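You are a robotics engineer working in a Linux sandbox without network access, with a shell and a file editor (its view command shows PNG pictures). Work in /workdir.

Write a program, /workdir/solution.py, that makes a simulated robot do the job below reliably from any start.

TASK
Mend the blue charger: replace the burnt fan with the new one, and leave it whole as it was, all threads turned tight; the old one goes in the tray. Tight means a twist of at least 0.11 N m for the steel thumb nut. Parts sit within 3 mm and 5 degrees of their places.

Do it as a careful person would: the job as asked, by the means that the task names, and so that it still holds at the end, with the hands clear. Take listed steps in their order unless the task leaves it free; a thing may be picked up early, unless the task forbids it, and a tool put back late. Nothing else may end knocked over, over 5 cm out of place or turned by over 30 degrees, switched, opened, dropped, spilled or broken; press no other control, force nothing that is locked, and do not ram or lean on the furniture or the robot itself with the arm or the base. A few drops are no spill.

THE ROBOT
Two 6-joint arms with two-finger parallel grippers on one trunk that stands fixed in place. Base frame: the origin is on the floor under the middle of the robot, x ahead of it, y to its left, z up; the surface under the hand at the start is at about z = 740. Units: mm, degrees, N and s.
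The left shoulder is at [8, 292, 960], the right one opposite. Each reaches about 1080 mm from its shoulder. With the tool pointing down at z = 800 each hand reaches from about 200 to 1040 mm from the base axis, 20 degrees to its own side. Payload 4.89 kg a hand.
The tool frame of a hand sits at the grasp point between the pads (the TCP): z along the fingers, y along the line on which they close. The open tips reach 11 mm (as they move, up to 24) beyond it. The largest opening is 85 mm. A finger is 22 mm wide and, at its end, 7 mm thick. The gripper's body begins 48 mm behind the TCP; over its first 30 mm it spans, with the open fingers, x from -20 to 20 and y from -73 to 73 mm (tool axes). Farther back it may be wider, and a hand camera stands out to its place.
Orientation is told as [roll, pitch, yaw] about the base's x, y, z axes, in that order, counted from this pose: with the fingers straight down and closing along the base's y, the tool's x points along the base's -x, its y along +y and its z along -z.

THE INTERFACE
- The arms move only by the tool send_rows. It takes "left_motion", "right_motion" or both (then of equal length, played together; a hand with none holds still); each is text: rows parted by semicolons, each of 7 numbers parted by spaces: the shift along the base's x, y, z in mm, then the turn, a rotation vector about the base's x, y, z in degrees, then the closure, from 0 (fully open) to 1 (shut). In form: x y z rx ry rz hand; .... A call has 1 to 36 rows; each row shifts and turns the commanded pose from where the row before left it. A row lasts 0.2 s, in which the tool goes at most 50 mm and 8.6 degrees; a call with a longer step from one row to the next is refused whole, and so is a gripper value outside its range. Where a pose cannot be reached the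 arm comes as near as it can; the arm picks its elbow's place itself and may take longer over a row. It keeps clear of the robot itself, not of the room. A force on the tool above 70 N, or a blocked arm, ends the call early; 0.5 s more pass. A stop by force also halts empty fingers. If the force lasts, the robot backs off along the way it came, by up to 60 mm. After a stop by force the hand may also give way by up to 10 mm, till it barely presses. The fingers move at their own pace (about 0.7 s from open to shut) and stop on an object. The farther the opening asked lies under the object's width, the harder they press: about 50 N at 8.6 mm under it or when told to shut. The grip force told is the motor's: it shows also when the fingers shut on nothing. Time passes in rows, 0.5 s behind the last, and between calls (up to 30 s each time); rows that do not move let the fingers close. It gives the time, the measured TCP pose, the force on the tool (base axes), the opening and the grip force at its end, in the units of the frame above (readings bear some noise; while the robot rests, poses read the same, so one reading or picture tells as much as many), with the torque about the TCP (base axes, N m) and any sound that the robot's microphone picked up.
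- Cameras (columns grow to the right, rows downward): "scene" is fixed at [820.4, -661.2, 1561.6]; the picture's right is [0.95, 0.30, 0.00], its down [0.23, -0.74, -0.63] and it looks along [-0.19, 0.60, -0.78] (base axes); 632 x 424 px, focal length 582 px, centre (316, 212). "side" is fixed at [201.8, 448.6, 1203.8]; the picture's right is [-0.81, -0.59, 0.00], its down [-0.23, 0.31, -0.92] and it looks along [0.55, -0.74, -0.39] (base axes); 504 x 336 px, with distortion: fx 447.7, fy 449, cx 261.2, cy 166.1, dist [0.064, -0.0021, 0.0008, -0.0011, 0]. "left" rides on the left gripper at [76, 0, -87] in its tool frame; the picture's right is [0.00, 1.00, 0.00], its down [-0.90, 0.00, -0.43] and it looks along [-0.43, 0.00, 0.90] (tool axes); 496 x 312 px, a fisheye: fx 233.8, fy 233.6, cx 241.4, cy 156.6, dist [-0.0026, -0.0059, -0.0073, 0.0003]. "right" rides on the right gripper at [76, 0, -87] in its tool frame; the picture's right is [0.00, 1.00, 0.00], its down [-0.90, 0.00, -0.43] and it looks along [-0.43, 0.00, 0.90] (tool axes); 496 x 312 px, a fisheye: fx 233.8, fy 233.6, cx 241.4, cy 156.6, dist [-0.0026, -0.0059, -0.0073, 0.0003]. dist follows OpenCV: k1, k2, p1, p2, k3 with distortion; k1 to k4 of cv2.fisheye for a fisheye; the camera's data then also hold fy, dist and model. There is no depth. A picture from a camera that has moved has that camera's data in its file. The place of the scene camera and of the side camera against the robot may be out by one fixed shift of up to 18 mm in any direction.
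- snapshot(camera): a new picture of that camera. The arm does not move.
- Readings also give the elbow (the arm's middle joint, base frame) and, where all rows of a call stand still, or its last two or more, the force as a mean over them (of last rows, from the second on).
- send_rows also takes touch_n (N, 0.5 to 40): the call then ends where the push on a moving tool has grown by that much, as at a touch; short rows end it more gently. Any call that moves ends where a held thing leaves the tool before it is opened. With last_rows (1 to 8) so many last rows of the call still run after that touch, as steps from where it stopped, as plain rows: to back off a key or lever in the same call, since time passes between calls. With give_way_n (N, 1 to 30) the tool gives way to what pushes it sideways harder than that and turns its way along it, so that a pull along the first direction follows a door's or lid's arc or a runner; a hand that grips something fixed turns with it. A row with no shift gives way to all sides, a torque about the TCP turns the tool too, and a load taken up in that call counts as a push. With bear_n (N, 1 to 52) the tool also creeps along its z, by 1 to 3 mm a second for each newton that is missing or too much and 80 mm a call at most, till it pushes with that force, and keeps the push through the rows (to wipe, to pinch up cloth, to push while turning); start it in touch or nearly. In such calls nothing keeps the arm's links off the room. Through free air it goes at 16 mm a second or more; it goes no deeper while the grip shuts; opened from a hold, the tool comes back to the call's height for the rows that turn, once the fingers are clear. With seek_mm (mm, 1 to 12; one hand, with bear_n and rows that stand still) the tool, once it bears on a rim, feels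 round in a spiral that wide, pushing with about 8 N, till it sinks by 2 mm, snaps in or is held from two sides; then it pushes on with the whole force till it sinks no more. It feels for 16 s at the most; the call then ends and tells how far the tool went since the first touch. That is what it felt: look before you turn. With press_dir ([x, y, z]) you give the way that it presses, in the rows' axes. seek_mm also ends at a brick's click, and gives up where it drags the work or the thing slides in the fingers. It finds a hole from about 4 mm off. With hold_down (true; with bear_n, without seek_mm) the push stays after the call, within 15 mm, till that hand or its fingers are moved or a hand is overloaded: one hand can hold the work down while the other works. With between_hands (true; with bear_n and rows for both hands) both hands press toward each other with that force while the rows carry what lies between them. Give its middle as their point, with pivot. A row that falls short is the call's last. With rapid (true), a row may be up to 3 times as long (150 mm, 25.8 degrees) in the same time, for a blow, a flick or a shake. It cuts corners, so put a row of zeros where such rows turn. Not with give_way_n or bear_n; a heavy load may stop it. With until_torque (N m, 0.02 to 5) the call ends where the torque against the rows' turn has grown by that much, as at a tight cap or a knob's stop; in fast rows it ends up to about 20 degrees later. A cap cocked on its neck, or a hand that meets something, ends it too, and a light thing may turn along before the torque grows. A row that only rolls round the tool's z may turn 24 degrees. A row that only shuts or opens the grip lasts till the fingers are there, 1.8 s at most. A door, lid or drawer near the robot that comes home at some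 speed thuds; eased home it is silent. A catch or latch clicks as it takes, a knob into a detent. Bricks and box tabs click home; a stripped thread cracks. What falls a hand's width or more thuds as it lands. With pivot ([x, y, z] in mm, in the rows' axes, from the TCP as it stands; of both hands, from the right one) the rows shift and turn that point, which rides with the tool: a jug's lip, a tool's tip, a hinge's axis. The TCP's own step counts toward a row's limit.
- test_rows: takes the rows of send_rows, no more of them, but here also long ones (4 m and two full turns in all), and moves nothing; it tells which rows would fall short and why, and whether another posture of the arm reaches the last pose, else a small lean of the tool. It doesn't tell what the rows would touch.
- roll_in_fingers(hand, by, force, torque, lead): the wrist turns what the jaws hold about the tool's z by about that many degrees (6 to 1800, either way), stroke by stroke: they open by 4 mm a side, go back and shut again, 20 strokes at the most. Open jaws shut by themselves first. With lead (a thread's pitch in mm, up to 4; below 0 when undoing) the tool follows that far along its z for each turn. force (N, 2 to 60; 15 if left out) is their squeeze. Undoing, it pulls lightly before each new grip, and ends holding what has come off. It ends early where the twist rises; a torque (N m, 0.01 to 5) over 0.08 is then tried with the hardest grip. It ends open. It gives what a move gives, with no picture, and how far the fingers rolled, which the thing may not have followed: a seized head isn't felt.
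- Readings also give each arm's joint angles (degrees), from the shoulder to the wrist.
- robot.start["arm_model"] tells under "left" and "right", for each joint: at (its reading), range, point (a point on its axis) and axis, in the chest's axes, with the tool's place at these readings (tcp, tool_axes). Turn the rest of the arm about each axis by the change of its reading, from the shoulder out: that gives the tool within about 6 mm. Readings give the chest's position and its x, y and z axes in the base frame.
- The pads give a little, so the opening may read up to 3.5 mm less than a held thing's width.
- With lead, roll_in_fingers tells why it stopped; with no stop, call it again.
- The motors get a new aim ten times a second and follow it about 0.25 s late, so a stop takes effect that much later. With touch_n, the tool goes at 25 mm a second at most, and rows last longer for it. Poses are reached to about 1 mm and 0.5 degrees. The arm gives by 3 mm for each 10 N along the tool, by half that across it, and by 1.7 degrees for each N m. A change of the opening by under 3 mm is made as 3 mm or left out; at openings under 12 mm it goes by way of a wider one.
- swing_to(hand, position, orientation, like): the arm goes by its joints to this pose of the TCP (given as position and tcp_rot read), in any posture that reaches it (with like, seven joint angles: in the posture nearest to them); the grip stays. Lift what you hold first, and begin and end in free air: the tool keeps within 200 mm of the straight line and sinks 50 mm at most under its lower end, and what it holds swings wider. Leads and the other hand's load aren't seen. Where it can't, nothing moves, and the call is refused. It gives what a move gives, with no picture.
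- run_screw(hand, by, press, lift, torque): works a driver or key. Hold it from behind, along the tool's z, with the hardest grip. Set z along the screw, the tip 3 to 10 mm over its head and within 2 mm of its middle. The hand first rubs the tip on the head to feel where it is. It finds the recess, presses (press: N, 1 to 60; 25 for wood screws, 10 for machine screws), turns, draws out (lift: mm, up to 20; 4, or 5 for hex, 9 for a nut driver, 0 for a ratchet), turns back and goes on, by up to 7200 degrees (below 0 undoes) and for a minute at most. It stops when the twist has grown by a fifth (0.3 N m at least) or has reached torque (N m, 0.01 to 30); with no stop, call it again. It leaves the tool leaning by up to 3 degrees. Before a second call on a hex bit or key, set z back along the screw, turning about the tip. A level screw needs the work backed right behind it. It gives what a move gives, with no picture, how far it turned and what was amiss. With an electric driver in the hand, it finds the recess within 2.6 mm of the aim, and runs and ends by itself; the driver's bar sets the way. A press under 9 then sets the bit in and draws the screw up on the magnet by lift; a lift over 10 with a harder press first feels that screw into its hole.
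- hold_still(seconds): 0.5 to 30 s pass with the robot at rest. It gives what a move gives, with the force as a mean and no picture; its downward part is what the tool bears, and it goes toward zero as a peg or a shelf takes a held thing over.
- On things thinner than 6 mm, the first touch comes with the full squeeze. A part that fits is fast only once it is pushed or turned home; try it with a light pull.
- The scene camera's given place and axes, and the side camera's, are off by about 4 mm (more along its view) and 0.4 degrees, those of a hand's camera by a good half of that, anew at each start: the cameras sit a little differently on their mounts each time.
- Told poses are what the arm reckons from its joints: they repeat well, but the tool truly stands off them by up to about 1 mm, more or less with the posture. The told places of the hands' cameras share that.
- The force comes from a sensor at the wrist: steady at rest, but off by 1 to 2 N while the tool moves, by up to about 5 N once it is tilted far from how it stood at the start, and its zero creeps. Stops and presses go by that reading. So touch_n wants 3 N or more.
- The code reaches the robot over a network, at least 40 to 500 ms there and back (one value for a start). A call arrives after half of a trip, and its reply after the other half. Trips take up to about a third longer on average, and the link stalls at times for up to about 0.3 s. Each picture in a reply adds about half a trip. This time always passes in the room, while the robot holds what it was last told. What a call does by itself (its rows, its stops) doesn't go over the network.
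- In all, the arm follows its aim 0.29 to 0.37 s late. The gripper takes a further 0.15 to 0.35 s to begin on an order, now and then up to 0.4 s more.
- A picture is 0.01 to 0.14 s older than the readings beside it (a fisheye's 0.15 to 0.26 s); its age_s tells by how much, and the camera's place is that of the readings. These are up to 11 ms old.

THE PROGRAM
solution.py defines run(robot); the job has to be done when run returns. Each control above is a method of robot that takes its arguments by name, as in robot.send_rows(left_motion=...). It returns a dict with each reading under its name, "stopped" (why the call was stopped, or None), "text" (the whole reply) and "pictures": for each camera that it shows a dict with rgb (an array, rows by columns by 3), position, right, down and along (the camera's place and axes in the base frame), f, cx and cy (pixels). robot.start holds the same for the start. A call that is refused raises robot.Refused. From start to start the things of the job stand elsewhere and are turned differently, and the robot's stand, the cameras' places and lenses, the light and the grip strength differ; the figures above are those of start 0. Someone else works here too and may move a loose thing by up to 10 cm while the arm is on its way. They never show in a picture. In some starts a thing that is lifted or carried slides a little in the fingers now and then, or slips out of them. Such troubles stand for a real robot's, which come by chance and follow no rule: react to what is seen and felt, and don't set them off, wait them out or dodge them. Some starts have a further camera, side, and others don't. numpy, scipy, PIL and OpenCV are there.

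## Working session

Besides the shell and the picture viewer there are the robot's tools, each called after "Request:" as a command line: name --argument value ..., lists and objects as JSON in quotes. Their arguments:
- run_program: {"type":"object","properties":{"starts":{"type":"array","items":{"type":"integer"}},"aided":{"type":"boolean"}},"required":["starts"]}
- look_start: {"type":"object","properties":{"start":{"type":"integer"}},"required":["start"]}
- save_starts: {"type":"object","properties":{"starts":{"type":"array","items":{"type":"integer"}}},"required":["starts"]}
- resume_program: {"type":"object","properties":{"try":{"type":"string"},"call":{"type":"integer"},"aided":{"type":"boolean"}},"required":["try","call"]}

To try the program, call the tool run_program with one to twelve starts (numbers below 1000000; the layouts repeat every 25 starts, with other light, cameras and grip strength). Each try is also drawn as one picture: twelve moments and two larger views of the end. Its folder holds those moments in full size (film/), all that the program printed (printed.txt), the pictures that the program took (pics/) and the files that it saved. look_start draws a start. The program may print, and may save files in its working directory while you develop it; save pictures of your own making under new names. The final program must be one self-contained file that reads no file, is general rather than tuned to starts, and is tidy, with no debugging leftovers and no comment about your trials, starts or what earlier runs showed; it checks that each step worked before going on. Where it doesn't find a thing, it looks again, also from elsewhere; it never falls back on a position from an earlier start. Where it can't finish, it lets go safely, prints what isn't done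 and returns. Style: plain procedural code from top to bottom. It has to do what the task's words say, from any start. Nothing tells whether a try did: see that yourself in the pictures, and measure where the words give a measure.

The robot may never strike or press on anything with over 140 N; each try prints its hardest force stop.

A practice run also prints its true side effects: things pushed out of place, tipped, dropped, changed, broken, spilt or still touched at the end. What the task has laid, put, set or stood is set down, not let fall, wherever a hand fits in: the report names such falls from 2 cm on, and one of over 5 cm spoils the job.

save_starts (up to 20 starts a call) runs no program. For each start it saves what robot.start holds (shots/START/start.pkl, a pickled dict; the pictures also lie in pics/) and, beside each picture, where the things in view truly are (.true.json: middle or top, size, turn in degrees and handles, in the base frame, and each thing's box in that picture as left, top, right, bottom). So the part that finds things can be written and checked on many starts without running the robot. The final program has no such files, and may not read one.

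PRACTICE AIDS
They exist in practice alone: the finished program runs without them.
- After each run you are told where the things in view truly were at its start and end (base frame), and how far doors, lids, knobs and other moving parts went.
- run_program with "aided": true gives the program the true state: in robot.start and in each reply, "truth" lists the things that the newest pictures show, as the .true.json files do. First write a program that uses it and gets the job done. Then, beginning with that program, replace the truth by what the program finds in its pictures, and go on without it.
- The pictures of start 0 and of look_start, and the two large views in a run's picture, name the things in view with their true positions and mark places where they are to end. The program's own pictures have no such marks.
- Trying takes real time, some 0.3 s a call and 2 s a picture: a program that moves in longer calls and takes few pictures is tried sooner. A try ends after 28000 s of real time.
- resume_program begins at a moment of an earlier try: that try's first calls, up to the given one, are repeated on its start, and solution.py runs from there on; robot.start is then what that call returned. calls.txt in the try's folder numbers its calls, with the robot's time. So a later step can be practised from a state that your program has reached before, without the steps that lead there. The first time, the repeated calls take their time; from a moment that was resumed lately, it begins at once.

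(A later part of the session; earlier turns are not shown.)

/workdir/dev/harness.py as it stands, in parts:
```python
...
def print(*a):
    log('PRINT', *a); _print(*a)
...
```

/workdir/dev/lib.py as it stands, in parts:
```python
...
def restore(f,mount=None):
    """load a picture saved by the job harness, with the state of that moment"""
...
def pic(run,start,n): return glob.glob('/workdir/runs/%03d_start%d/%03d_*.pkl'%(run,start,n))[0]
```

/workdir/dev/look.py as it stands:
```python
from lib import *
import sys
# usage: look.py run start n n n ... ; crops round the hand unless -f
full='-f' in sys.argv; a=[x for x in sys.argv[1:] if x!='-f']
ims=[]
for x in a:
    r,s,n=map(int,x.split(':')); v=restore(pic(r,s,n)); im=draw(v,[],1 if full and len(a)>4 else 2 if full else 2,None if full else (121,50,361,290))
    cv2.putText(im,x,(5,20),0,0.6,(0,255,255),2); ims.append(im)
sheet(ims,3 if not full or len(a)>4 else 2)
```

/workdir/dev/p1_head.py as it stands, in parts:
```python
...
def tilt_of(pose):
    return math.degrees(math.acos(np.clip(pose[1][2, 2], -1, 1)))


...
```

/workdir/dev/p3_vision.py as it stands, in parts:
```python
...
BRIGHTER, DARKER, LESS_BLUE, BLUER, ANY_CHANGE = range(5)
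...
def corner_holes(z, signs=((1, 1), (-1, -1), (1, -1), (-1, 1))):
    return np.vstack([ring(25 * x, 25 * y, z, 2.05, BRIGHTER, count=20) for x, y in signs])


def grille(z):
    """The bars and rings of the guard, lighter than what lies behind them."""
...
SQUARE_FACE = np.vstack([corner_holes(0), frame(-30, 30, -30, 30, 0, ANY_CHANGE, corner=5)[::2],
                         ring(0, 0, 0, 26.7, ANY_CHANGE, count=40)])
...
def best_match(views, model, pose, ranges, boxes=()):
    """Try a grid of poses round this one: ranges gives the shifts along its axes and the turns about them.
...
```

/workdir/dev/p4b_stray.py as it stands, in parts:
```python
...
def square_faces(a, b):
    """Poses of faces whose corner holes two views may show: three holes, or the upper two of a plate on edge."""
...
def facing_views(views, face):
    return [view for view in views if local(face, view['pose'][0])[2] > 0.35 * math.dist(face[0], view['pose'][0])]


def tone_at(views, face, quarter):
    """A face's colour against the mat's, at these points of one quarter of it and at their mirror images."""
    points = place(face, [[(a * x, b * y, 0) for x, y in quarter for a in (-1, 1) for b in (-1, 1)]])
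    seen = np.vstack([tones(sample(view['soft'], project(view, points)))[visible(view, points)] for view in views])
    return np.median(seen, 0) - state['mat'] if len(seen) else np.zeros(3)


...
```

```bash
cd /workdir/runs; for s in 402 417 408; do echo == $s; grep -E 'CHAOS (drop|found)|Mishap|Stopped|!!|fetch|park|down' 041_start$s/log.txt | cut -c1-190; done; cd ../dev; cat > t59.py <<'EOF'
from lib import *
import sys
for arg in sys.argv[1:]:
    run,start,a=map(int,arg.split(':')[:3]); n=int(arg.split(':')[3]) if arg.count(':')>2 else 8
    views=[restore(pic(run,start,k)) for k in range(a,a+n)]
    faces = [best_match(pair, SQUARE_FACE, face, [0] * 6) for pair in zip(views, views[1:] + views[:1]) for face in square_faces(*pair) if len(facing_views(views, face)) > 1]
    near, bars = (-0.8, 0, 0.8), grille(0); any_bars = np.where(np.arange(7) == 5, ANY_CHANGE, bars); seen=[]
    print(arg,len(faces))
    for face, score in sorted(faces, key=lambda match: -match[1])[:60]:
        if score<0.45 or len(seen)>7: break
        if any(math.dist(face[0],g)<5 for g in seen): continue
        seen.append(face[0]); facing=facing_views(views,face)
        face, s2 = best_match(facing, SQUARE_FACE, face, [near, near, near, 0, 0, 0])
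        light, cool, _ = tone_at(facing, face, ((27, 19), (19, 27), (20.5, 23.5), (23.5, 20.5)))
        flush, deep = (np.mean([abs(best_match([view], bars, face, [0, 0, z, 0, 0, 0])[1]) for view in facing]) for z in (0, -7.5))
        holes=best_match(facing,corner_holes(0),face,[0]*6)[1]
        print('  ',face[0].round(),'t%3.0f n%d s %.2f %.2f holes %.2f light %.2f cool %.2f flush %.2f deep %.2f any %.2f'%(tilt_of(face),len(facing),score,s2,holes,light,cool,flush,deep,best_match(facing, any_bars, face, [0] * 6)[1]))
EOF
python3 t59.py 41:406:23 41:406:31:6 41:406:37 41:406:55:6 41:406:69 41:415:39 41:415:65 41:415:161
```

```text
== 402
 138s c63 p12 park nut 1 (760.0 -120.0 742.0 | 163.1) 0.00 40.12
 150s c69 p14 down nut 1 True (759.9 -120.6 741.2 | 163.0) 741.20
 260s c115 p16 park nut 2 (590.0 110.0 742.0 | 124.8) 0.00 27.44
 274s c121 p18 down nut 2 True (590.0 110.1 741.5 | 124.7) 741.46
 300s c139 p20 park cover (840.0 -160.0 742.0 | -80.9) 0.00 33.25
 305s c144 p20 CHAOS drop cover (840.1 -159.9 905.0 | 99.1) [([831.0, -152.0, 747.0], -82.0, 0), ([831.0, -152.0, 756.0], -82.0, 0)]
 305s c144 p20 PRINT Mishap: the cover slipped out of the fingers.
 343s c175 p30 CHAOS found guard (830.2 -152.8 753.1 | 7.0) 0.92 truth [([831.0, -152.0, 756.0], -82.0, 0)]
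 343s c175 p30 fetch guard (830.5 -152.8 772.6 | -83.0) 0.92 (0.0 0.0 -19.5 | 90.0) (0, 0.0) 20.91 4.81
 366s c186 p30 park guard (580.0 190.0 742.0 | 40.0) 0.00 25.52
 382s c190 p30 down guard True (579.7 190.0 744.0 | 40.3) 743.90
 415s c220 p40 CHAOS found filter (829.8 -153.2 742.5 | 7.8) 1.49 truth [([830.0, -152.0, 747.0], -83.0, 0)]
 442s c241 p48 CHAOS found guard (579.5 189.8 743.5 | 41.0) 0.29 truth [([580.0, 190.0, 746.0], -49.0, 0)]
 486s c264 p55 down old fan True (709.8 193.8 746.3 | -90.2) 746.27
 636s c363 p75 PRINT Mishap: the nut 1 has moved.
 696s c409 p92 CHAOS found nut 1 (787.8 -167.2 750.0 | 132.0) 90.00 truth [([794.0, -161.0, 749.0], 12.0, 52), ([590.0, 110.0, 749.0], 16.0, 0)]
 696s c409 p92 fetch nut 1 (800.5 -155.7 768.5 | -138.0) 20.00 (9.8 0.0 -23.2 | -90.0) (0, 62.0) 7.10 45.82
 715s c418 p92 park nut 1 (750.0 60.0 742.0 | -154.3) 62.00 28.39
 731s c422 p92 down nut 1 True (749.5 60.1 742.4 | -154.2) 741.24
 785s c467 p109 CHAOS found nut 1 (736.9 68.0 750.0 | -178.9) 90.00 truth [([744.0, 73.0, 750.0], 115.0, 90), ([590.0, 110.0, 749.0], 16.0, 0)]
 785s c467 p109 fetch nut 1 (748.5 74.7 766.1 | 30.0) 0.00 (-13.4 0.0 -16.1 | -151.1) (90, 0.0) -24.64 22.82
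 813s c481 p109 park nut 1 (820.0 -100.0 742.0 | -127.6) 0.00 39.59
 827s c485 p109 down nut 1 True (820.4 -100.6 749.5 | 113.4) 741.44
 883s c530 p126 CHAOS found nut 1 (818.9 -98.5 750.0 | 120.0) 90.00 truth [([826.0, -94.0, 750.0], 113.0, 90), ([590.0, 110.0, 749.0], 16.0, 0)]
 883s c530 p126 fetch nut 1 (833.0 -90.4 769.0 | -150.0) 20.00 (8.7 0.0 -23.4 | -90.0) (0, 62.0) 6.54 15.07
 907s c544 p126 park nut 1 (710.0 -180.0 742.0 | -170.8) 62.00 44.49
 923s c548 p126 down nut 1 True (710.3 -179.3 743.4 | -171.0) 742.27
 978s c593 p143 CHAOS found nut 1 (710.0 -178.5 742.0 | 180.0) 0.00 truth [([711.0, -178.0, 749.0], 118.0, 0), ([590.0, 110.0, 749.0], 16.0, 0)]
 999s c606 p144 CHAOS drop nut 1 (709.8 -179.3 877.3 | 89.9) [([800.0, -171.0, 749.0], 72.0, 180), ([590.0, 110.0, 749.0], 16.0, 0)]
 999s c606 p144 PRINT Mishap: the nut 1 slipped out of the fingers.
1061s c652 p161 CHAOS found nut 1 (800.5 -171.5 756.0 | 180.0) 180.00 truth [([800.0, -171.0, 749.0], 72.0, 180), ([590.0, 110.0, 749.0], 16.0, 0)]
1061s c652 p161 fetch nut 1 (800.5 -162.7 768.5 | -90.0) 30.00 (1.4 0.0 -15.2 | -90.0) (90, 60.0) -44.46 25.90
1083s c664 p161 park nut 1 (770.0 -180.0 742.0 | -171.6) 60.00 62.94
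1099s c668 p161 down nut 1 True (770.7 -180.1 753.5 | -171.3) 745.51
1154s c713 p178 CHAOS found nut 1 (771.5 -166.4 750.0 | -150.0) 90.00 truth [([775.0, -173.0, 750.0], -8.0, 90), ([590.0, 110.0, 749.0], 16.0, 0)]
1154s c713 p178 fetch nut 1 (780.1 -181.3 768.5 | 120.0) 20.00 (9.8 0.0 -23.2 | 90.0) (0, 62.0) 7.10 64.69
1184s c727 p178 park nut 1 (750.0 -70.0 742.0 | 17.0) 62.00 11.49
1202s c731 p178 down nut 1 True (749.5 -70.0 743.6 | 16.9) 742.50
1256s c776 p195 CHAOS found nut 1 (744.0 -71.0 756.0 | 180.0) 180.00 truth [([745.0, -70.0, 749.0], -115.0, 180), ([590.0, 110.0, 749.0], 16.0, 0)]
1256s c776 p195 fetch nut 1 (748.4 -63.4 768.5 | -120.0) 30.00 (1.4 0.0 -15.2 | -63.4) (90, 60.0) -44.46 24.38
1274s c785 p195 park nut 1 (810.0 80.0 742.0 | -154.8) 60.00 27.46
1277s c787 p195 PRINT Mishap: the hand could not reach its aim.
1278s c788 p195 park nut 1 (550.0 -170.0 742.0 | -167.0) 60.00 28.01
1293s c792 p195 down nut 1 True (550.3 -169.9 753.8 | -167.3) 742.81
1348s c837 p212 CHAOS found nut 1 (550.0 -180.2 750.0 | -168.0) 90.00 truth [([552.0, -188.0, 750.0], -169.0, 90), ([590.0, 110.0, 749.0], 16.0, 0)]
1348s c837 p212 fetch nut 1 (553.6 -196.9 768.5 | 102.0) 20.00 (9.8 0.0 -23.2 | 90.0) (0, 62.0) 7.10 35.09
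1372s c846 p212 park nut 1 (800.0 -140.0 742.0 | 11.0) 62.00 42.85
1390s c850 p212 down nut 1 True (800.6 -140.5 742.4 | 11.3) 741.26
1445s c895 p229 CHAOS found nut 1 (800.5 -140.0 742.0 | 0.0) 0.00 truth [([801.0, -140.0, 749.0], -33.0, 0), ([590.0, 110.0, 749.0], 16.0, 0)]
1490s c920 p233 !! None stopped in row 2 (right hand): it sank and bears again, or is held from two sides; the commanded pose is now the measured one [597.9, -33.6, 871.1] [4.0, 2.6, -1.4] 1
1629s c993 p235 CHAOS drop nut 2 (578.6 70.6 907.8 | 97.1) [([599.0, -33.0, 848.0], -93.0, 0), ([544.0, 93.0, 749.0], 104.0, 180)]
1629s c993 p235 PRINT Mishap: the nut 2 slipped out of the fingers.
1689s c1039 p252 CHAOS found nut 2 (544.0 92.0 756.0 | 180.0) 180.00 truth [([599.0, -33.0, 848.0], -93.0, 0), ([544.0, 93.0, 749.0], 104.0, 180)]
1689s c1039 p252 fetch nut 2 (544.0 100.8 768.5 | -90.0) 30.00 (1.4 0.0 -15.2 | -90.0) (90, 60.0) -44.46 46.82
1707s c1048 p252 park nut 2 (640.0 -190.0 742.0 | -170.7) 60.00 34.54
1723s c1052 p252 down nut 2 True (640.4 -190.0 754.0 | -170.7) 745.96
1777s c1097 p269 CHAOS found nut 2 (631.1 -179.7 750.0 | 127.1) 90.00 truth [([599.0, -33.0, 848.0], -93.0, 0), ([639.0, -183.0, 750.0], -171.0, 90)]
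1777s c1097 p269 fetch nut 2 (646.8 -186.6 768.5 | 156.0) 20.00 (9.8 0.0 -23.2 | 0.0) (0, 62.0) 7.10 13.36
1804s c1108 p269 park nut 2 (780.0 -90.0 742.0 | -75.1) 62.00 37.96
1823s c1112 p269 down nut 2 True (779.9 -89.7 743.4 | -74.8) 742.24
1878s c1157 p286 CHAOS found nut 2 (791.8 -86.5 750.0 | -78.0) 90.00 truth [([599.0, -33.0, 848.0], -93.0, 0), ([786.0, -87.0, 749.0], -73.0, 90)]
1878s c1157 p286 fetch nut 2 (787.0 -87.6 767.7 | 12.0) 10.00 (8.0 0.0 -16.5 | -90.0) (90, 10.0) -28.99 25.48
1905s c1171 p286 park nut 2 (700.0 80.0 742.0 | -71.4) 10.00 28.08
1919s c1175 p286 down nut 2 True (699.8 79.4 750.2 | -71.7) 742.14
1973s c1220 p303 CHAOS found nut 2 (688.3 83.7 750.0 | -48.0) 90.00 truth [([599.0, -33.0, 848.0], -93.0, 0), ([694.0, 78.0, 749.0], -73.0, 90)]
1973s c1220 p303 fetch nut 2 (699.8 71.0 768.5 | 132.0) 20.00 (9.8 0.0 -23.2 | -180.0) (0, 62.0) 7.10 6.95
1998s c1229 p303 park nut 2 (740.0 20.0 742.0 | 113.4) 62.00 8.71
2016s c1233 p303 down nut 2 True (740.3 20.3 742.3 | 113.9) 741.16
2070s c1278 p320 CHAOS found nut 2 (730.9 20.5 750.0 | 120.0) 90.00 truth [([599.0, -33.0, 848.0], -93.0, 0), ([738.0, 25.0, 750.0], 113.0, 90)]
2070s c1278 p320 fetch nut 2 (739.9 25.7 768.5 | 30.0) 20.00 (-3.4 0.0 -20.9 | 90.0) (90, 20.0) -31.84 30.72
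2098s c1292 p320 park nut 2 (630.0 90.0 742.0 | 151.8) 20.00 29.06
2112s c1296 p320 down nut 2 True (628.1 89.6 749.8 | 136.8) 741.16
2167s c1341 p337 CHAOS found nut 2 (630.8 88.8 750.0 | 138.0) 90.00 truth [([599.0, -33.0, 848.0], -93.0, 0), ([636.0, 96.0, 750.0], 137.0, 90)]
2167s c1341 p337 fetch nut 2 (641.7 100.8 769.0 | -132.0) 20.00 (8.7 0.0 -23.4 | -90.0) (0, 62.0) 6.54 20.39
2187s c1352 p337 park nut 2 (740.0 -150.0 742.0 | -168.8) 62.00 25.49
2203s c1356 p337 down nut 2 True (740.0 -149.7 743.2 | -169.1) 742.03
2257s c1401 p354 CHAOS found nut 2 (740.0 -148.5 742.0 | 180.0) 0.00 truth [([599.0, -33.0, 848.0], -93.0, 0), ([740.0, -148.0, 749.0], -124.0, 0)]
2292s c1419 p358 !! None stopped in row 2 (right hand): it sank and bears again, or is held from two sides; the commanded pose is now the measured one [660.9, -69.0, 872.1] [-2.1, -1.0, 2.1]
== 417
 150s c58 p12 park nut 1 (750.0 -240.0 742.0 | 153.9) 0.00 24.89
 154s c63 p12 CHAOS drop nut 1 (750.2 -240.0 904.9 | 154.0) [([739.0, -254.0, 749.0], 76.0, 0), ([908.0, -217.0, 848.0], -76.0, 0)]
 154s c63 p12 PRINT Mishap: the nut 1 slipped out of the fingers.
 232s c109 p29 CHAOS found nut 1 (739.0 -253.5 742.0 | 0.0) 0.00 truth [([739.0, -254.0, 749.0], 76.0, 0), ([908.0, -217.0, 848.0], -76.0, 0)]
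 336s c146 p31 park nut 2 (790.0 -60.0 742.0 | 146.8) 0.00 27.59
 351s c152 p33 down nut 2 True (789.8 -60.3 741.7 | 146.7) 741.61
 376s c165 p35 park cover (740.0 30.0 742.0 | -65.9) 0.00 46.51
 392s c171 p37 down cover True (740.3 30.5 742.8 | -66.1) 742.68
 431s c194 p39 CHAOS drop old fan (734.2 -119.8 911.8 | 114.3) [([795.0, -274.0, 754.0], 97.0, 0)]
 431s c194 p39 PRINT Mishap: the old fan slipped out of the fingers.
 472s c221 p48 CHAOS found old fan (795.3 -277.6 740.9 | 7.3) 0.32 truth [([795.0, -274.0, 754.0], 97.0, 0)]
 501s c229 p52 PRINT Mishap: there is no room to grip the old fan.
 540s c256 p61 CHAOS found old fan (795.3 -277.3 741.9 | 97.5) 1.17 truth [([795.0, -274.0, 754.0], 97.0, 0)]
 540s c256 p61 fetch old fan (771.8 -280.8 771.5 | 7.3) 10.82 (17.8 0.0 -33.6 | 90.0) (0, -10.0) 16.92 12.16
 570s c267 p61 park old fan (630.0 10.0 742.0 | 126.3) -10.00 35.14
 585s c271 p61 down old fan True (630.7 10.8 742.9 | 126.4) 742.47
 623s c297 p70 CHAOS found old fan (630.8 11.7 741.7 | 126.4) 0.26 truth [([628.0, 15.0, 754.0], 126.0, 0)]
 679s c320 p75 down old fan True (686.6 -124.0 746.5 | 29.3) 746.22
 723s c348 p80 CHAOS drop new fan (878.0 -198.2 905.0 | 104.5) [([884.0, -188.0, 831.0], -60.0, 41)]
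 723s c348 p80 PRINT Mishap: the new fan slipped out of the fingers.
 821s c413 p105 CHAOS found new fan (874.8 -180.7 824.8 | 42.7) 42.00 truth [([884.0, -188.0, 831.0], -60.0, 41)]
 821s c413 p105 fetch new fan (872.4 -205.7 853.1 | -149.6) 36.40 (-15.7 0.0 -34.4 | -180.0) (0, 20.0) 13.36 11.11
 848s c426 p105 PRINT Mishap: the fingers missed the new fan.
 856s c430 p105 PRINT Mishap: the hand could not reach its aim.
 895s c457 p114 CHAOS found new fan (882.7 -165.0 797.8 | 54.7) 0.22 truth [([887.0, -168.0, 810.0], -35.0, 0)]
 895s c457 p114 fetch new fan (897.1 -144.9 834.6 | 54.7) 10.11 (-17.8 0.0 -40.6 | 0.0) (0, 10.0) 13.49 19.90
 924s c469 p114 park new fan (860.0 0.0 742.0 | 69.2) 10.00 41.93
 939s c473 p114 down new fan True (859.9 0.2 746.4 | 69.6) 739.88
 976s c499 p123 CHAOS found new fan (857.6 -2.3 741.8 | 69.3) 0.77 truth [([863.0, -5.0, 754.0], -21.0, 0)]
 991s c505 p125 PRINT Mishap: the new fan has moved.
1034s c532 p134 CHAOS found new fan (946.5 -28.0 741.3 | -23.0) 0.40 truth [([952.0, -30.0, 754.0], -23.0, 0)]
1034s c532 p134 fetch new fan (919.8 -16.6 763.4 | 157.2) 20.10 (-19.7 0.0 -30.7 | -180.0) (0, 20.0) 14.59 25.09
1060s c543 p134 park new fan (780.0 -320.0 742.0 | -32.7) 20.00 25.07
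1076s c547 p134 down new fan True (781.1 -319.7 741.8 | -32.5) 741.64
1112s c573 p143 CHAOS found new fan (781.7 -319.5 741.9 | -33.1) 0.55 truth [([786.0, -323.0, 754.0], -33.0, 0)]
1423s c728 p159 CHAOS drop nut 2 (788.8 -59.5 905.1 | -32.8) [([847.0, -180.0, 848.0], 109.0, 0), ([837.0, 36.0, 749.0], -117.0, 180)]
1423s c728 p159 PRINT Mishap: the nut 2 slipped out of the fingers.
1496s c774 p176 CHAOS found nut 2 (836.5 36.0 756.0 | 180.0) 180.00 truth [([847.0, -180.0, 848.0], 109.0, 0), ([837.0, 36.0, 749.0], -117.0, 180)]
1496s c774 p176 fetch nut 2 (832.1 43.6 768.5 | -60.0) 30.00 (1.4 0.0 -15.2 | -116.6) (90, 60.0) -44.46 98.28
1526s c788 p176 park nut 2 (700.0 -280.0 742.0 | -179.4) 60.00 67.85
1543s c792 p176 down nut 2 True (700.6 -279.7 753.6 | -179.2) 742.63
1612s c837 p193 CHAOS found nut 2 (691.3 -272.8 750.0 | 109.1) 90.00 truth [([847.0, -180.0, 848.0], 109.0, 0), ([696.0, -278.0, 749.0], 127.0, 56)]
1612s c837 p193 fetch nut 2 (704.0 -284.3 768.5 | 138.0) 20.00 (9.8 0.0 -23.2 | 0.0) (0, 62.0) 7.10 56.39
1649s c852 p193 park nut 2 (790.0 -270.0 742.0 | -88.7) 62.00 17.79
1668s c856 p193 down nut 2 True (789.5 -270.5 744.4 | -88.8) 743.33
1737s c901 p210 CHAOS found nut 2 (785.5 -276.0 756.0 | 180.0) 180.00 truth [([847.0, -180.0, 848.0], 109.0, 0), ([785.0, -276.0, 749.0], 88.0, 180)]
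1737s c901 p210 fetch nut 2 (777.9 -280.4 768.5 | 30.0) 30.00 (1.4 0.0 -15.2 | 146.3) (90, 60.0) -44.46 37.56
1770s c915 p210 park nut 2 (680.0 -240.0 742.0 | 4.3) 60.00 30.13
1788s c919 p210 down nut 2 True (680.5 -239.7 753.6 | 5.0) 742.61
1857s c964 p227 CHAOS found nut 2 (672.7 -230.0 750.0 | -12.0) 90.00 truth [([847.0, -180.0, 848.0], 109.0, 0), ([681.0, -233.0, 750.0], 6.0, 90)]
1857s c964 p227 fetch nut 2 (689.4 -233.6 768.5 | 168.0) 20.00 (9.8 0.0 -23.2 | -180.0) (0, 62.0) 7.10 8.97
1894s c979 p227 park nut 2 (750.0 -280.0 742.0 | 90.6) 62.00 40.06
1915s c983 p227 down nut 2 True (749.5 -280.1 742.4 | 90.3) 741.30
1987s c1028 p244 CHAOS found nut 2 (758.0 -276.8 750.0 | 96.0) 90.00 truth [([847.0, -180.0, 848.0], 109.0, 0), ([750.0, -278.0, 749.0], 90.0, 90)]
1987s c1028 p244 fetch nut 2 (740.9 -278.6 768.5 | 6.0) 20.00 (9.8 0.0 -23.2 | 90.0) (0, 62.0) 7.10 45.61
2013s c1037 p244 park nut 2 (720.0 -330.0 742.0 | -3.8) 62.00 105.04
2032s c1041 p244 down nut 2 True (720.4 -330.0 742.5 | -3.7) 741.35
2100s c1086 p261 CHAOS found nut 2 (720.5 -329.0 742.0 | 0.0) 0.00 truth [([847.0, -180.0, 848.0], 109.0, 0), ([721.0, -329.0, 749.0], -49.0, 0)]
== 408
 134s c65 p12 park nut 1 (680.0 -110.0 742.0 | 165.5) 0.00 31.50
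 147s c71 p14 down nut 1 True (679.9 -110.8 741.2 | 165.6) 741.16
 252s c115 p16 park nut 2 (740.0 -180.0 742.0 | 78.8) 0.00 39.28
 267s c121 p18 down nut 2 True (740.6 -180.0 742.8 | 78.9) 742.83
 293s c139 p20 park cover (620.0 -180.0 742.0 | -119.4) 0.00 61.29
 298s c144 p20 CHAOS drop cover (619.6 -179.8 905.0 | 60.5) [([677.0, -137.0, 754.0], -115.0, 15), ([609.0, -191.0, 746.0], -112.0, 0)]
 298s c144 p20 PRINT Mishap: the cover slipped out of the fingers.
 337s c175 p30 CHAOS found filter (678.6 -135.5 749.8 | -25.7) 15.67 truth [([677.0, -137.0, 754.0], -115.0, 15)]
 337s c175 p30 fetch filter (675.3 -141.4 768.2 | -115.6) 5.75 (-4.9 0.0 -19.0 | 90.0) (0, -10.0) 19.03 21.60
 364s c189 p30 park filter (820.0 -210.0 742.0 | 145.7) -10.00 28.43
 380s c193 p30 down filter True (820.4 -210.1 748.3 | 145.4) 748.19
 414s c223 p40 CHAOS found filter (821.5 -209.4 742.6 | 145.3) 1.21 truth [([821.0, -209.0, 747.0], 55.0, 0)]
 440s c244 p48 CHAOS found guard (609.7 -191.4 743.3 | -22.0) 0.28 truth [([609.0, -191.0, 746.0], -112.0, 0)]
 473s c265 p50 CHAOS drop old fan (715.1 149.0 912.9 | 87.9) [([706.0, 47.0, 754.0], -18.0, 180)]
 473s c265 p50 PRINT Mishap: the old fan slipped out of the fingers.
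 507s c292 p59 CHAOS found old fan (702.9 48.2 742.5 | -18.2) 0.94 truth [([706.0, 47.0, 754.0], -18.0, 180)]
 507s c292 p59 fetch old fan (710.1 71.1 762.0 | -108.2) 0.94 (24.0 0.0 -19.6 | 90.0) (0, 0.0) 18.51 0.77
 524s c303 p59 PRINT Mishap: the fingers met something beside the old fan.
 557s c330 p68 CHAOS found old fan (702.2 48.8 741.8 | -18.4) 0.31 truth [([706.0, 47.0, 754.0], -18.0, 180)]
 557s c330 p68 fetch old fan (709.7 71.6 761.3 | 71.6) 0.31 (-24.0 0.0 -19.4 | -90.0) (0, 0.0) 18.57 1.48
 571s c336 p68 PRINT Mishap: the fingers met something beside the old fan.
 605s c363 p77 CHAOS found old fan (702.5 49.1 741.9 | -18.3) 0.99 truth [([706.0, 47.0, 754.0], -18.0, 180)]
 605s c363 p77 fetch old fan (694.1 24.6 778.0 | -107.9) 40.90 (4.0 0.0 -44.2 | 90.0) (0, 40.0) 11.65 4.94
 626s c372 p77 park old fan (570.0 120.0 742.0 | 36.3) 40.00 14.73
 639s c376 p77 down old fan True (569.8 120.9 742.7 | 36.3) 742.51
 669s c402 p86 CHAOS found old fan (570.9 120.6 742.4 | 36.2) 0.48 truth [([574.0, 123.0, 754.0], 36.0, 180)]
 717s c427 p92 down old fan True (710.2 137.3 746.6 | 91.3) 746.50
 753s c454 p97 CHAOS drop new fan (834.0 35.3 914.8 | 76.6) [([829.0, 29.0, 810.0], -105.0, 0)]
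 753s c454 p97 PRINT Mishap: the new fan slipped out of the fingers.
 786s c481 p106 CHAOS found new fan (830.9 33.5 798.1 | -15.0) 0.61 truth [([829.0, 29.0, 810.0], -105.0, 0)]
 786s c481 p106 fetch new fan (824.1 9.8 835.1 | -104.9) 10.00 (-17.8 0.0 -40.6 | 90.0) (0, 10.0) 13.50 19.74
 804s c490 p106 park new fan (580.0 -80.0 742.0 | -19.2) 10.00 33.43
 818s c494 p106 down new fan True (580.2 -79.4 742.1 | -19.3) 742.04
 847s c520 p115 CHAOS found new fan (580.9 -79.2 741.9 | -19.0) 0.55 truth [([579.0, -84.0, 754.0], -109.0, 0)]
 965s c598 p127 !! None stopped in row 5 (right hand): the held thing left the tool; the commanded pose is now the measured one [608.2, -191.6, 904.9] [-0.9, 0.5, -0.7] 36.80
 965s c598 p127 PRINT Mishap: the guard slipped out of the fingers.
 994s c625 p136 CHAOS found guard (602.8 -202.1 743.0 | -25.6) 0.46 truth [([602.0, -202.0, 746.0], -115.0, 0)]
41:406:23 134
   [902. -76. 767.] t  1 n8 s 0.93 0.81 holes 0.84 light -1.22 cool 0.28 flush 0.08 deep 0.04 any 0.60
   [ 839. -220.  758.] t 12 n8 s 0.91 0.82 holes 0.93 light -0.30 cool 0.36 flush 0.85 deep 0.13 any 0.86
   [ 839. -220.  752.] t  5 n8 s 0.68 0.59 holes 0.50 light -0.39 cool 0.35 flush 0.11 deep 0.08 any 0.66
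   [1035. -199.  846.] t 97 n5 s 0.66 0.25 holes 0.07 light -0.12 cool 0.22 flush 0.00 deep 0.01 any 0.39
   [1034. -215.  863.] t101 n5 s 0.64 0.19 holes -0.09 light -0.08 cool 0.22 flush 0.01 deep 0.01 any 0.49
   [1033. -214.  848.] t 98 n5 s 0.63 0.22 holes 0.17 light -0.24 cool 0.22 flush 0.01 deep 0.01 any 0.36
   [1039. -187.  810.] t 96 n5 s 0.61 0.06 holes -0.01 light 0.07 cool 0.21 flush 0.00 deep 0.00 any 0.14
   [1033. -221.  857.] t 98 n6 s 0.60 0.16 holes 0.08 light 0.08 cool 0.21 flush 0.01 deep 0.02 any 0.43
41:406:31:6 100
   [901. -77. 768.] t  0 n6 s 0.96 0.94 holes 0.98 light -1.25 cool 0.29 flush 0.02 deep 0.04 any 0.59
   [ 838. -220.  759.] t 12 n6 s 0.71 0.78 holes 0.91 light -0.28 cool 0.36 flush 0.79 deep 0.27 any 0.79
   [903. -78. 759.] t 20 n6 s 0.63 0.51 holes 0.37 light -1.37 cool 0.25 flush 0.03 deep 0.04 any 0.61
   [1021. -209.  842.] t 40 n5 s 0.62 0.57 holes 0.74 light -0.52 cool 0.21 flush 0.02 deep 0.01 any 0.34
   [ 991. -199.  867.] t 37 n5 s 0.61 0.51 holes 0.55 light -0.45 cool 0.20 flush 0.03 deep 0.02 any 0.36
   [1040. -226.  848.] t128 n2 s 0.59 0.00 holes 0.00 light 0.00 cool 0.00 flush 0.00 deep 0.00 any 0.00
   [ 989. -204.  877.] t 18 n3 s 0.56 0.51 holes 0.60 light -0.47 cool 0.21 flush 0.06 deep 0.01 any 0.35
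   [1005. -181.  849.] t 73 n5 s 0.55 0.41 holes 0.38 light -0.56 cool 0.20 flush 0.01 deep 0.01 any 0.26
41:406:37 57
   [902. -76. 767.] t  1 n8 s 0.93 0.93 holes 0.97 light -1.19 cool 0.29 flush 0.04 deep 0.06 any 0.60
   [ 838. -221.  758.] t 12 n8 s 0.89 0.81 holes 0.90 light -0.26 cool 0.36 flush 0.61 deep 0.17 any 0.82
   [1042. -158.  851.] t 40 n2 s 0.61 0.25 holes 0.19 light -0.25 cool 0.22 flush 0.04 deep 0.03 any 0.31
   [ 842. -207.  811.] t 95 n2 s 0.55 0.00 holes 0.00 light 0.00 cool 0.00 flush 0.00 deep 0.00 any 0.00
   [ 843. -219.  775.] t 59 n5 s 0.50 0.35 holes 0.27 light -0.29 cool 0.35 flush 0.01 deep 0.01 any 0.64
   [891. -84. 790.] t 68 n2 s 0.49 0.32 holes 0.18 light -1.79 cool 0.24 flush 0.01 deep 0.08 any 0.54
41:406:55:6 72
   [901. -77. 767.] t  0 n6 s 0.96 0.94 holes 0.98 light -1.24 cool 0.29 flush 0.02 deep 0.04 any 0.57
   [1013. -188.  842.] t 65 n5 s 0.55 0.34 holes 0.37 light -0.56 cool 0.21 flush 0.03 deep 0.02 any 0.21
   [1018. -236.  847.] t 29 n5 s 0.54 0.48 holes 0.52 light -0.61 cool 0.21 flush 0.02 deep 0.03 any 0.36
   [ 985. -207.  879.] t 21 n3 s 0.54 0.42 holes 0.44 light -0.53 cool 0.21 flush 0.06 deep 0.02 any 0.36
   [1036. -185.  853.] t133 n2 s 0.54 0.00 holes 0.00 light 0.00 cool 0.00 flush 0.00 deep 0.00 any 0.00
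   [1031. -162.  832.] t 69 n5 s 0.51 0.34 holes 0.35 light -0.32 cool 0.24 flush 0.01 deep 0.01 any 0.29
   [1023. -210.  840.] t 70 n6 s 0.51 0.32 holes 0.35 light -0.73 cool 0.25 flush 0.00 deep 0.02 any 0.26
   [1001. -199.  855.] t 69 n5 s 0.51 0.26 holes 0.25 light -0.60 cool 0.21 flush 0.02 deep 0.02 any 0.33
41:406:69 18
   [902. -77. 768.] t  2 n8 s 0.95 0.90 holes 0.93 light -1.26 cool 0.30 flush 0.02 deep 0.04 any 0.57
   [ 816. -185.  760.] t 18 n8 s 0.83 0.79 holes 0.97 light 0.15 cool 0.25 flush 0.01 deep 0.00 any 0.06
41:415:39 36
   [733. -72. 766.] t  1 n8 s 0.95 0.84 holes 0.79 light -0.99 cool 0.27 flush 0.14 deep 0.04 any 0.65
   [884. -62. 823.] t  1 n8 s 0.90 0.69 holes 0.60 light -0.71 cool -0.21 flush 0.02 deep 0.03 any 0.57
   [ 769. -194.  759.] t 19 n8 s 0.80 0.68 holes 0.71 light -0.23 cool 0.35 flush 0.11 deep 0.39 any 0.43
   [ 828. -105.  812.] t 11 n8 s 0.80 0.71 holes 0.84 light 0.21 cool 0.25 flush 0.01 deep 0.02 any 0.06
   [882. -63. 833.] t 20 n8 s 0.75 0.55 holes 0.46 light -0.62 cool -0.19 flush 0.01 deep 0.00 any 0.63
   [734. -74. 756.] t 27 n6 s 0.71 0.61 holes 0.54 light -1.19 cool 0.27 flush 0.03 deep 0.03 any 0.58
41:415:65 21
   [733. -72. 767.] t  1 n8 s 0.96 0.75 holes 0.68 light -1.02 cool 0.29 flush 0.07 deep 0.05 any 0.66
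   [884. -61. 823.] t  3 n8 s 0.89 0.77 holes 0.68 light -0.66 cool -0.21 flush 0.04 deep 0.03 any 0.60
   [737. -69. 781.] t 37 n6 s 0.72 0.65 holes 0.43 light -0.65 cool 0.29 flush 0.08 deep 0.08 any 0.65
   [888. -55. 804.] t 51 n8 s 0.65 0.40 holes 0.25 light -0.92 cool -0.19 flush 0.02 deep 0.02 any 0.48
   [ 850. -222.  772.] t 90 n2 s 0.55 0.55 holes 0.52 light -0.68 cool 0.22 flush 0.02 deep 0.20 any 0.29
   [877. -63. 844.] t 90 n5 s 0.53 0.54 holes 0.75 light -0.43 cool -0.15 flush 0.00 deep 0.00 any 0.32
   [ 849. -212.  771.] t 90 n2 s 0.48 0.48 holes 0.39 light -0.65 cool 0.23 flush 0.02 deep 0.01 any 0.24
41:415:161 20
   [733. -72. 767.] t  1 n8 s 0.95 0.75 holes 0.68 light -1.00 cool 0.29 flush 0.06 deep 0.04 any 0.65
   [883. -62. 823.] t  2 n8 s 0.89 0.78 holes 0.67 light -0.64 cool -0.20 flush 0.03 deep 0.04 any 0.58
   [716. -81. 791.] t 74 n2 s 0.62 0.48 holes 0.52 light -1.13 cool 0.28 flush 0.03 deep 0.01 any 0.46
   [ 851. -222.  773.] t 90 n2 s 0.53 0.54 holes 0.48 light -0.68 cool 0.23 flush 0.02 deep 0.19 any 0.29
   [ 849. -211.  772.] t 90 n2 s 0.46 0.47 holes 0.36 light -0.59 cool 0.23 flush 0.01 deep 0.02 any 0.25
```

```bash
cd /workdir/runs; grep -E 'measure charger' 041_start406/log.txt | sed -n '1,16p' | cut -c1-100; echo; cat 0{33,34,38,41}_*/log.txt | grep -E 'measure charger' | awk '{printf "%.1f\n", $(NF-1)}' | sort | uniq -c; cd ../dev; python3 look.py 41:406:97 41:406:99 41:415:66 41:415:70
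```

```text
  13s c7 p3 measure charger (723.4 -79.7 798.0 | -125.0) 0.96 0.69
  15s c9 p4 measure charger (724.0 -78.4 798.0 | -124.9) 0.95 0.72
  44s c23 p11 measure charger (723.5 -78.9 798.0 | -124.5) 0.97 0.98
  49s c27 p12 measure charger (723.3 -78.8 798.0 | -124.5) 0.97 0.97
 182s c82 p15 measure charger (723.2 -78.7 798.0 | -124.5) 0.97 0.99
 186s c86 p16 measure charger (723.3 -78.6 798.0 | -124.3) 0.97 0.98
 301s c131 p19 measure charger (723.2 -78.6 798.0 | -124.3) 0.98 1.00
 306s c135 p20 measure charger (723.1 -79.1 798.0 | -124.4) 0.95 0.84
 339s c156 p21 measure charger (723.3 -78.6 798.0 | -124.4) 0.98 1.00
 343s c160 p22 measure charger (723.0 -78.8 798.0 | -124.4) 0.98 1.00
 403s c198 p31 measure charger (723.2 -78.6 798.0 | -124.3) 0.98 0.97
 407s c202 p32 measure charger (723.2 -78.6 798.0 | -124.3) 0.98 0.98
 452s c233 p37 measure charger (723.2 -78.6 798.0 | -124.3) 0.98 1.00
 456s c237 p38 measure charger (723.2 -78.7 798.0 | -124.4) 0.98 1.00
 492s c261 p45 measure charger (723.3 -78.6 798.0 | -124.5) 0.97 0.89
 496s c265 p46 measure charger (723.5 -78.8 798.0 | -124.4) 0.97 0.94

      1 0.1
      1 0.2
      3 0.3
     23 0.6
      5 0.7
      2 0.8
    142 0.9
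    706 1.0
```

View /workdir/v/a.png

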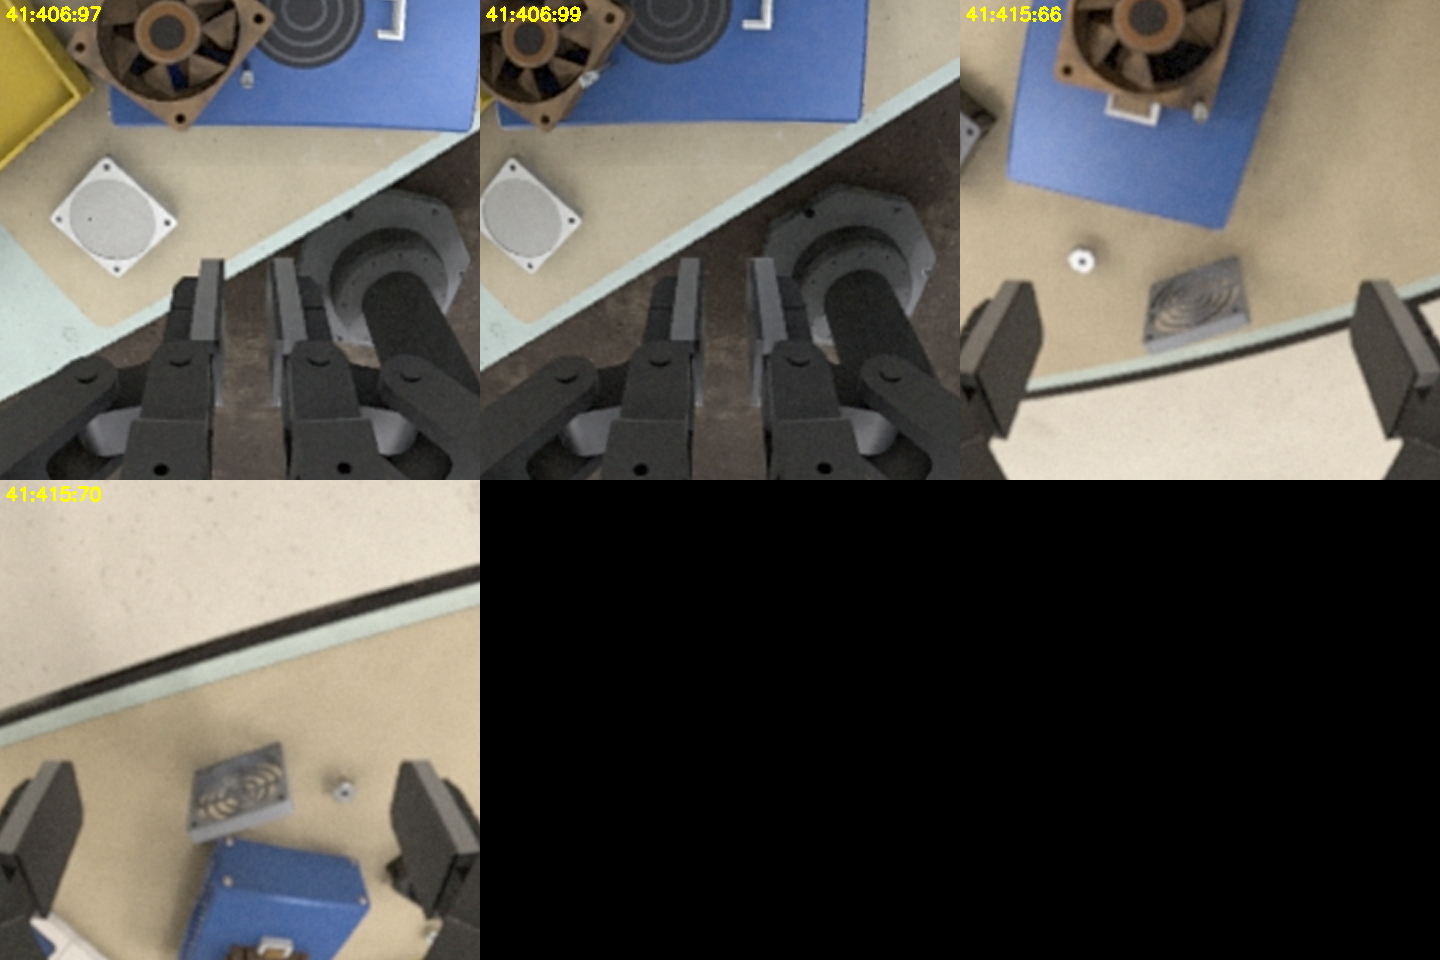

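```bash
cd /workdir/runs; grep -E 'measure charger' 041_start406/log.txt | tail -32 | cut -c1-100 | head -12; cat 0{33,34,38,41}_*/log.txt | grep -E 'measure charger' | awk '$(NF-1)<0.86' | cut -c1-90 | head -50; cd ../dev; sed -n '/^def squares_in/,/^def charger_boxes/p' p4b_stray.py
```

```text
 849s c490 p97 measure charger (722.6 -79.2 798.0 | 55.9) 0.63 0.58
 854s c494 p98 measure charger (723.0 -79.0 798.0 | -124.3) 0.57 0.61
 859s c498 p99 measure charger (722.9 -79.0 798.0 | -124.1) 0.57 0.61
 863s c502 p100 measure charger (722.9 -79.0 798.0 | -124.2) 0.56 0.59
 875s c508 p102 measure charger (722.9 -78.8 798.0 | -124.2) 0.62 0.67
 880s c512 p103 measure charger (723.1 -79.0 798.0 | -124.2) 0.62 0.61
 885s c516 p104 measure charger (723.0 -79.1 798.0 | -124.3) 0.61 0.60
 890s c520 p105 measure charger (722.9 -79.2 798.0 | -124.2) 0.61 0.62
 898s c526 p107 measure charger (722.9 -79.2 798.0 | -124.4) 0.61 0.60
 903s c530 p108 measure charger (723.0 -79.2 798.0 | -124.3) 0.61 0.64
 908s c534 p109 measure charger (723.0 -79.3 798.0 | -124.2) 0.61 0.63
 913s c538 p110 measure charger (723.1 -79.1 798.0 | -124.4) 0.59 0.58
 849s c490 p97 measure charger (722.6 -79.2 798.0 | 55.9) 0.63 0.58
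 854s c494 p98 measure charger (723.0 -79.0 798.0 | -124.3) 0.57 0.61
 859s c498 p99 measure charger (722.9 -79.0 798.0 | -124.1) 0.57 0.61
 863s c502 p100 measure charger (722.9 -79.0 798.0 | -124.2) 0.56 0.59
 875s c508 p102 measure charger (722.9 -78.8 798.0 | -124.2) 0.62 0.67
 880s c512 p103 measure charger (723.1 -79.0 798.0 | -124.2) 0.62 0.61
 885s c516 p104 measure charger (723.0 -79.1 798.0 | -124.3) 0.61 0.60
 890s c520 p105 measure charger (722.9 -79.2 798.0 | -124.2) 0.61 0.62
 898s c526 p107 measure charger (722.9 -79.2 798.0 | -124.4) 0.61 0.60
 903s c530 p108 measure charger (723.0 -79.2 798.0 | -124.3) 0.61 0.64
 908s c534 p109 measure charger (723.0 -79.3 798.0 | -124.2) 0.61 0.63
 913s c538 p110 measure charger (723.1 -79.1 798.0 | -124.4) 0.59 0.58
 922s c544 p112 measure charger (716.4 -88.4 798.0 | -124.5) 0.67 0.59
 928s c548 p113 measure charger (723.3 -78.8 798.0 | -124.4) 0.66 0.73
 932s c552 p114 measure charger (723.4 -78.6 798.0 | -124.4) 0.67 0.72
 937s c556 p115 measure charger (723.4 -78.5 798.0 | -124.4) 0.67 0.73
 946s c562 p117 measure charger (722.9 -78.9 798.0 | -124.2) 0.63 0.62
 952s c566 p118 measure charger (722.9 -79.0 798.0 | -124.3) 0.61 0.63
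 956s c570 p119 measure charger (723.1 -79.1 798.0 | -124.3) 0.62 0.64
 961s c574 p120 measure charger (723.2 -79.1 798.0 | -124.3) 0.62 0.62
 970s c580 p122 measure charger (723.4 -79.0 798.0 | -124.3) 0.55 0.61
 975s c584 p123 measure charger (734.4 -86.8 798.0 | -123.9) 0.30 0.31
 980s c588 p124 measure charger (734.4 -86.7 798.0 | -123.9) 0.30 0.29
 985s c592 p125 measure charger (734.6 -87.0 798.0 | -123.8) 0.31 0.29
 998s c600 p128 measure charger (667.6 -94.1 798.0 | -87.1) 0.15 0.11
1004s c604 p129 measure charger (722.9 -78.8 798.0 | -124.3) 0.61 0.64
1009s c608 p130 measure charger (722.9 -79.1 798.0 | -124.2) 0.61 0.64
1014s c612 p131 measure charger (723.0 -79.2 798.0 | -124.2) 0.61 0.60
1023s c618 p133 measure charger (695.5 -60.0 798.0 | -124.9) 0.20 0.26
1028s c622 p134 measure charger (723.1 -78.7 798.0 | -124.3) 0.62 0.62
1032s c626 p135 measure charger (723.0 -79.1 798.0 | -124.2) 0.62 0.63
1038s c630 p136 measure charger (723.0 -79.1 798.0 | -124.3) 0.61 0.64
 762s c460 p98 measure charger (814.6 -47.6 798.0 | -103.0) 0.74 0.73
 361s c192 p37 measure charger (883.5 -61.9 798.0 | -123.0) 0.79 0.82
 365s c196 p38 measure charger (883.4 -61.9 798.0 | -123.1) 0.80 0.82
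def squares_in(views):
    """The poses of the fans, the guard and the filter, as far as the views show them, however they lie."""
    faces = [best_match(pair, SQUARE_FACE, face, [0] * 6) for pair in zip(views, views[1:] + views[:1])
             for face in square_faces(*pair) if len(facing_views(views, face)) > 1]
    found, near, bars = {}, (-0.8, 0, 0.8), grille(0)
    any_bars = np.where(np.arange(7) == 5, ANY_CHANGE, bars)
    for face, score in sorted(faces, key=lambda match: -match[1])[:60]:
        if score < 0.5:
            break
        facing = facing_views(views, face)
        face, _ = best_match(facing, SQUARE_FACE, face, [near, near, near, 0, 0, 0])
        face, _ = best_match(facing, SQUARE_FACE, face, [0, 0, 0, (-2, 0, 2), (-2, 0, 2), 0])
        light, cool, _ = tone_at(facing, face, ((27, 19), (19, 27), (20.5, 23.5), (23.5, 20.5)))
        flush, deep = (np.mean([abs(best_match([view], bars, face, [0, 0, z, 0, 0, 0])[1]) for view in facing])
                       for z in (0, -7.5))
        if light < -0.48 and score > 0.7:
            name = 'old fan' if cool < 0.08 else 'new fan'
            upright = name == 'old fan' or tone_at(facing, face, [(3, 3)])[1] > 0.9
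        elif light > -0.48 and max(flush, deep) > 0.2:
            name, upright = 'guard', flush > deep
        elif light > -0.48 and best_match(facing, any_bars, face, [0] * 6)[1] < 0.3:
            name, upright = 'filter', True
        else:
            continue
        found.setdefault(name, compose(face, flat_pose(0, 0, -height(name), 0)) if upright else pitched(face, 180))
    return found


def charger_boxes():
```

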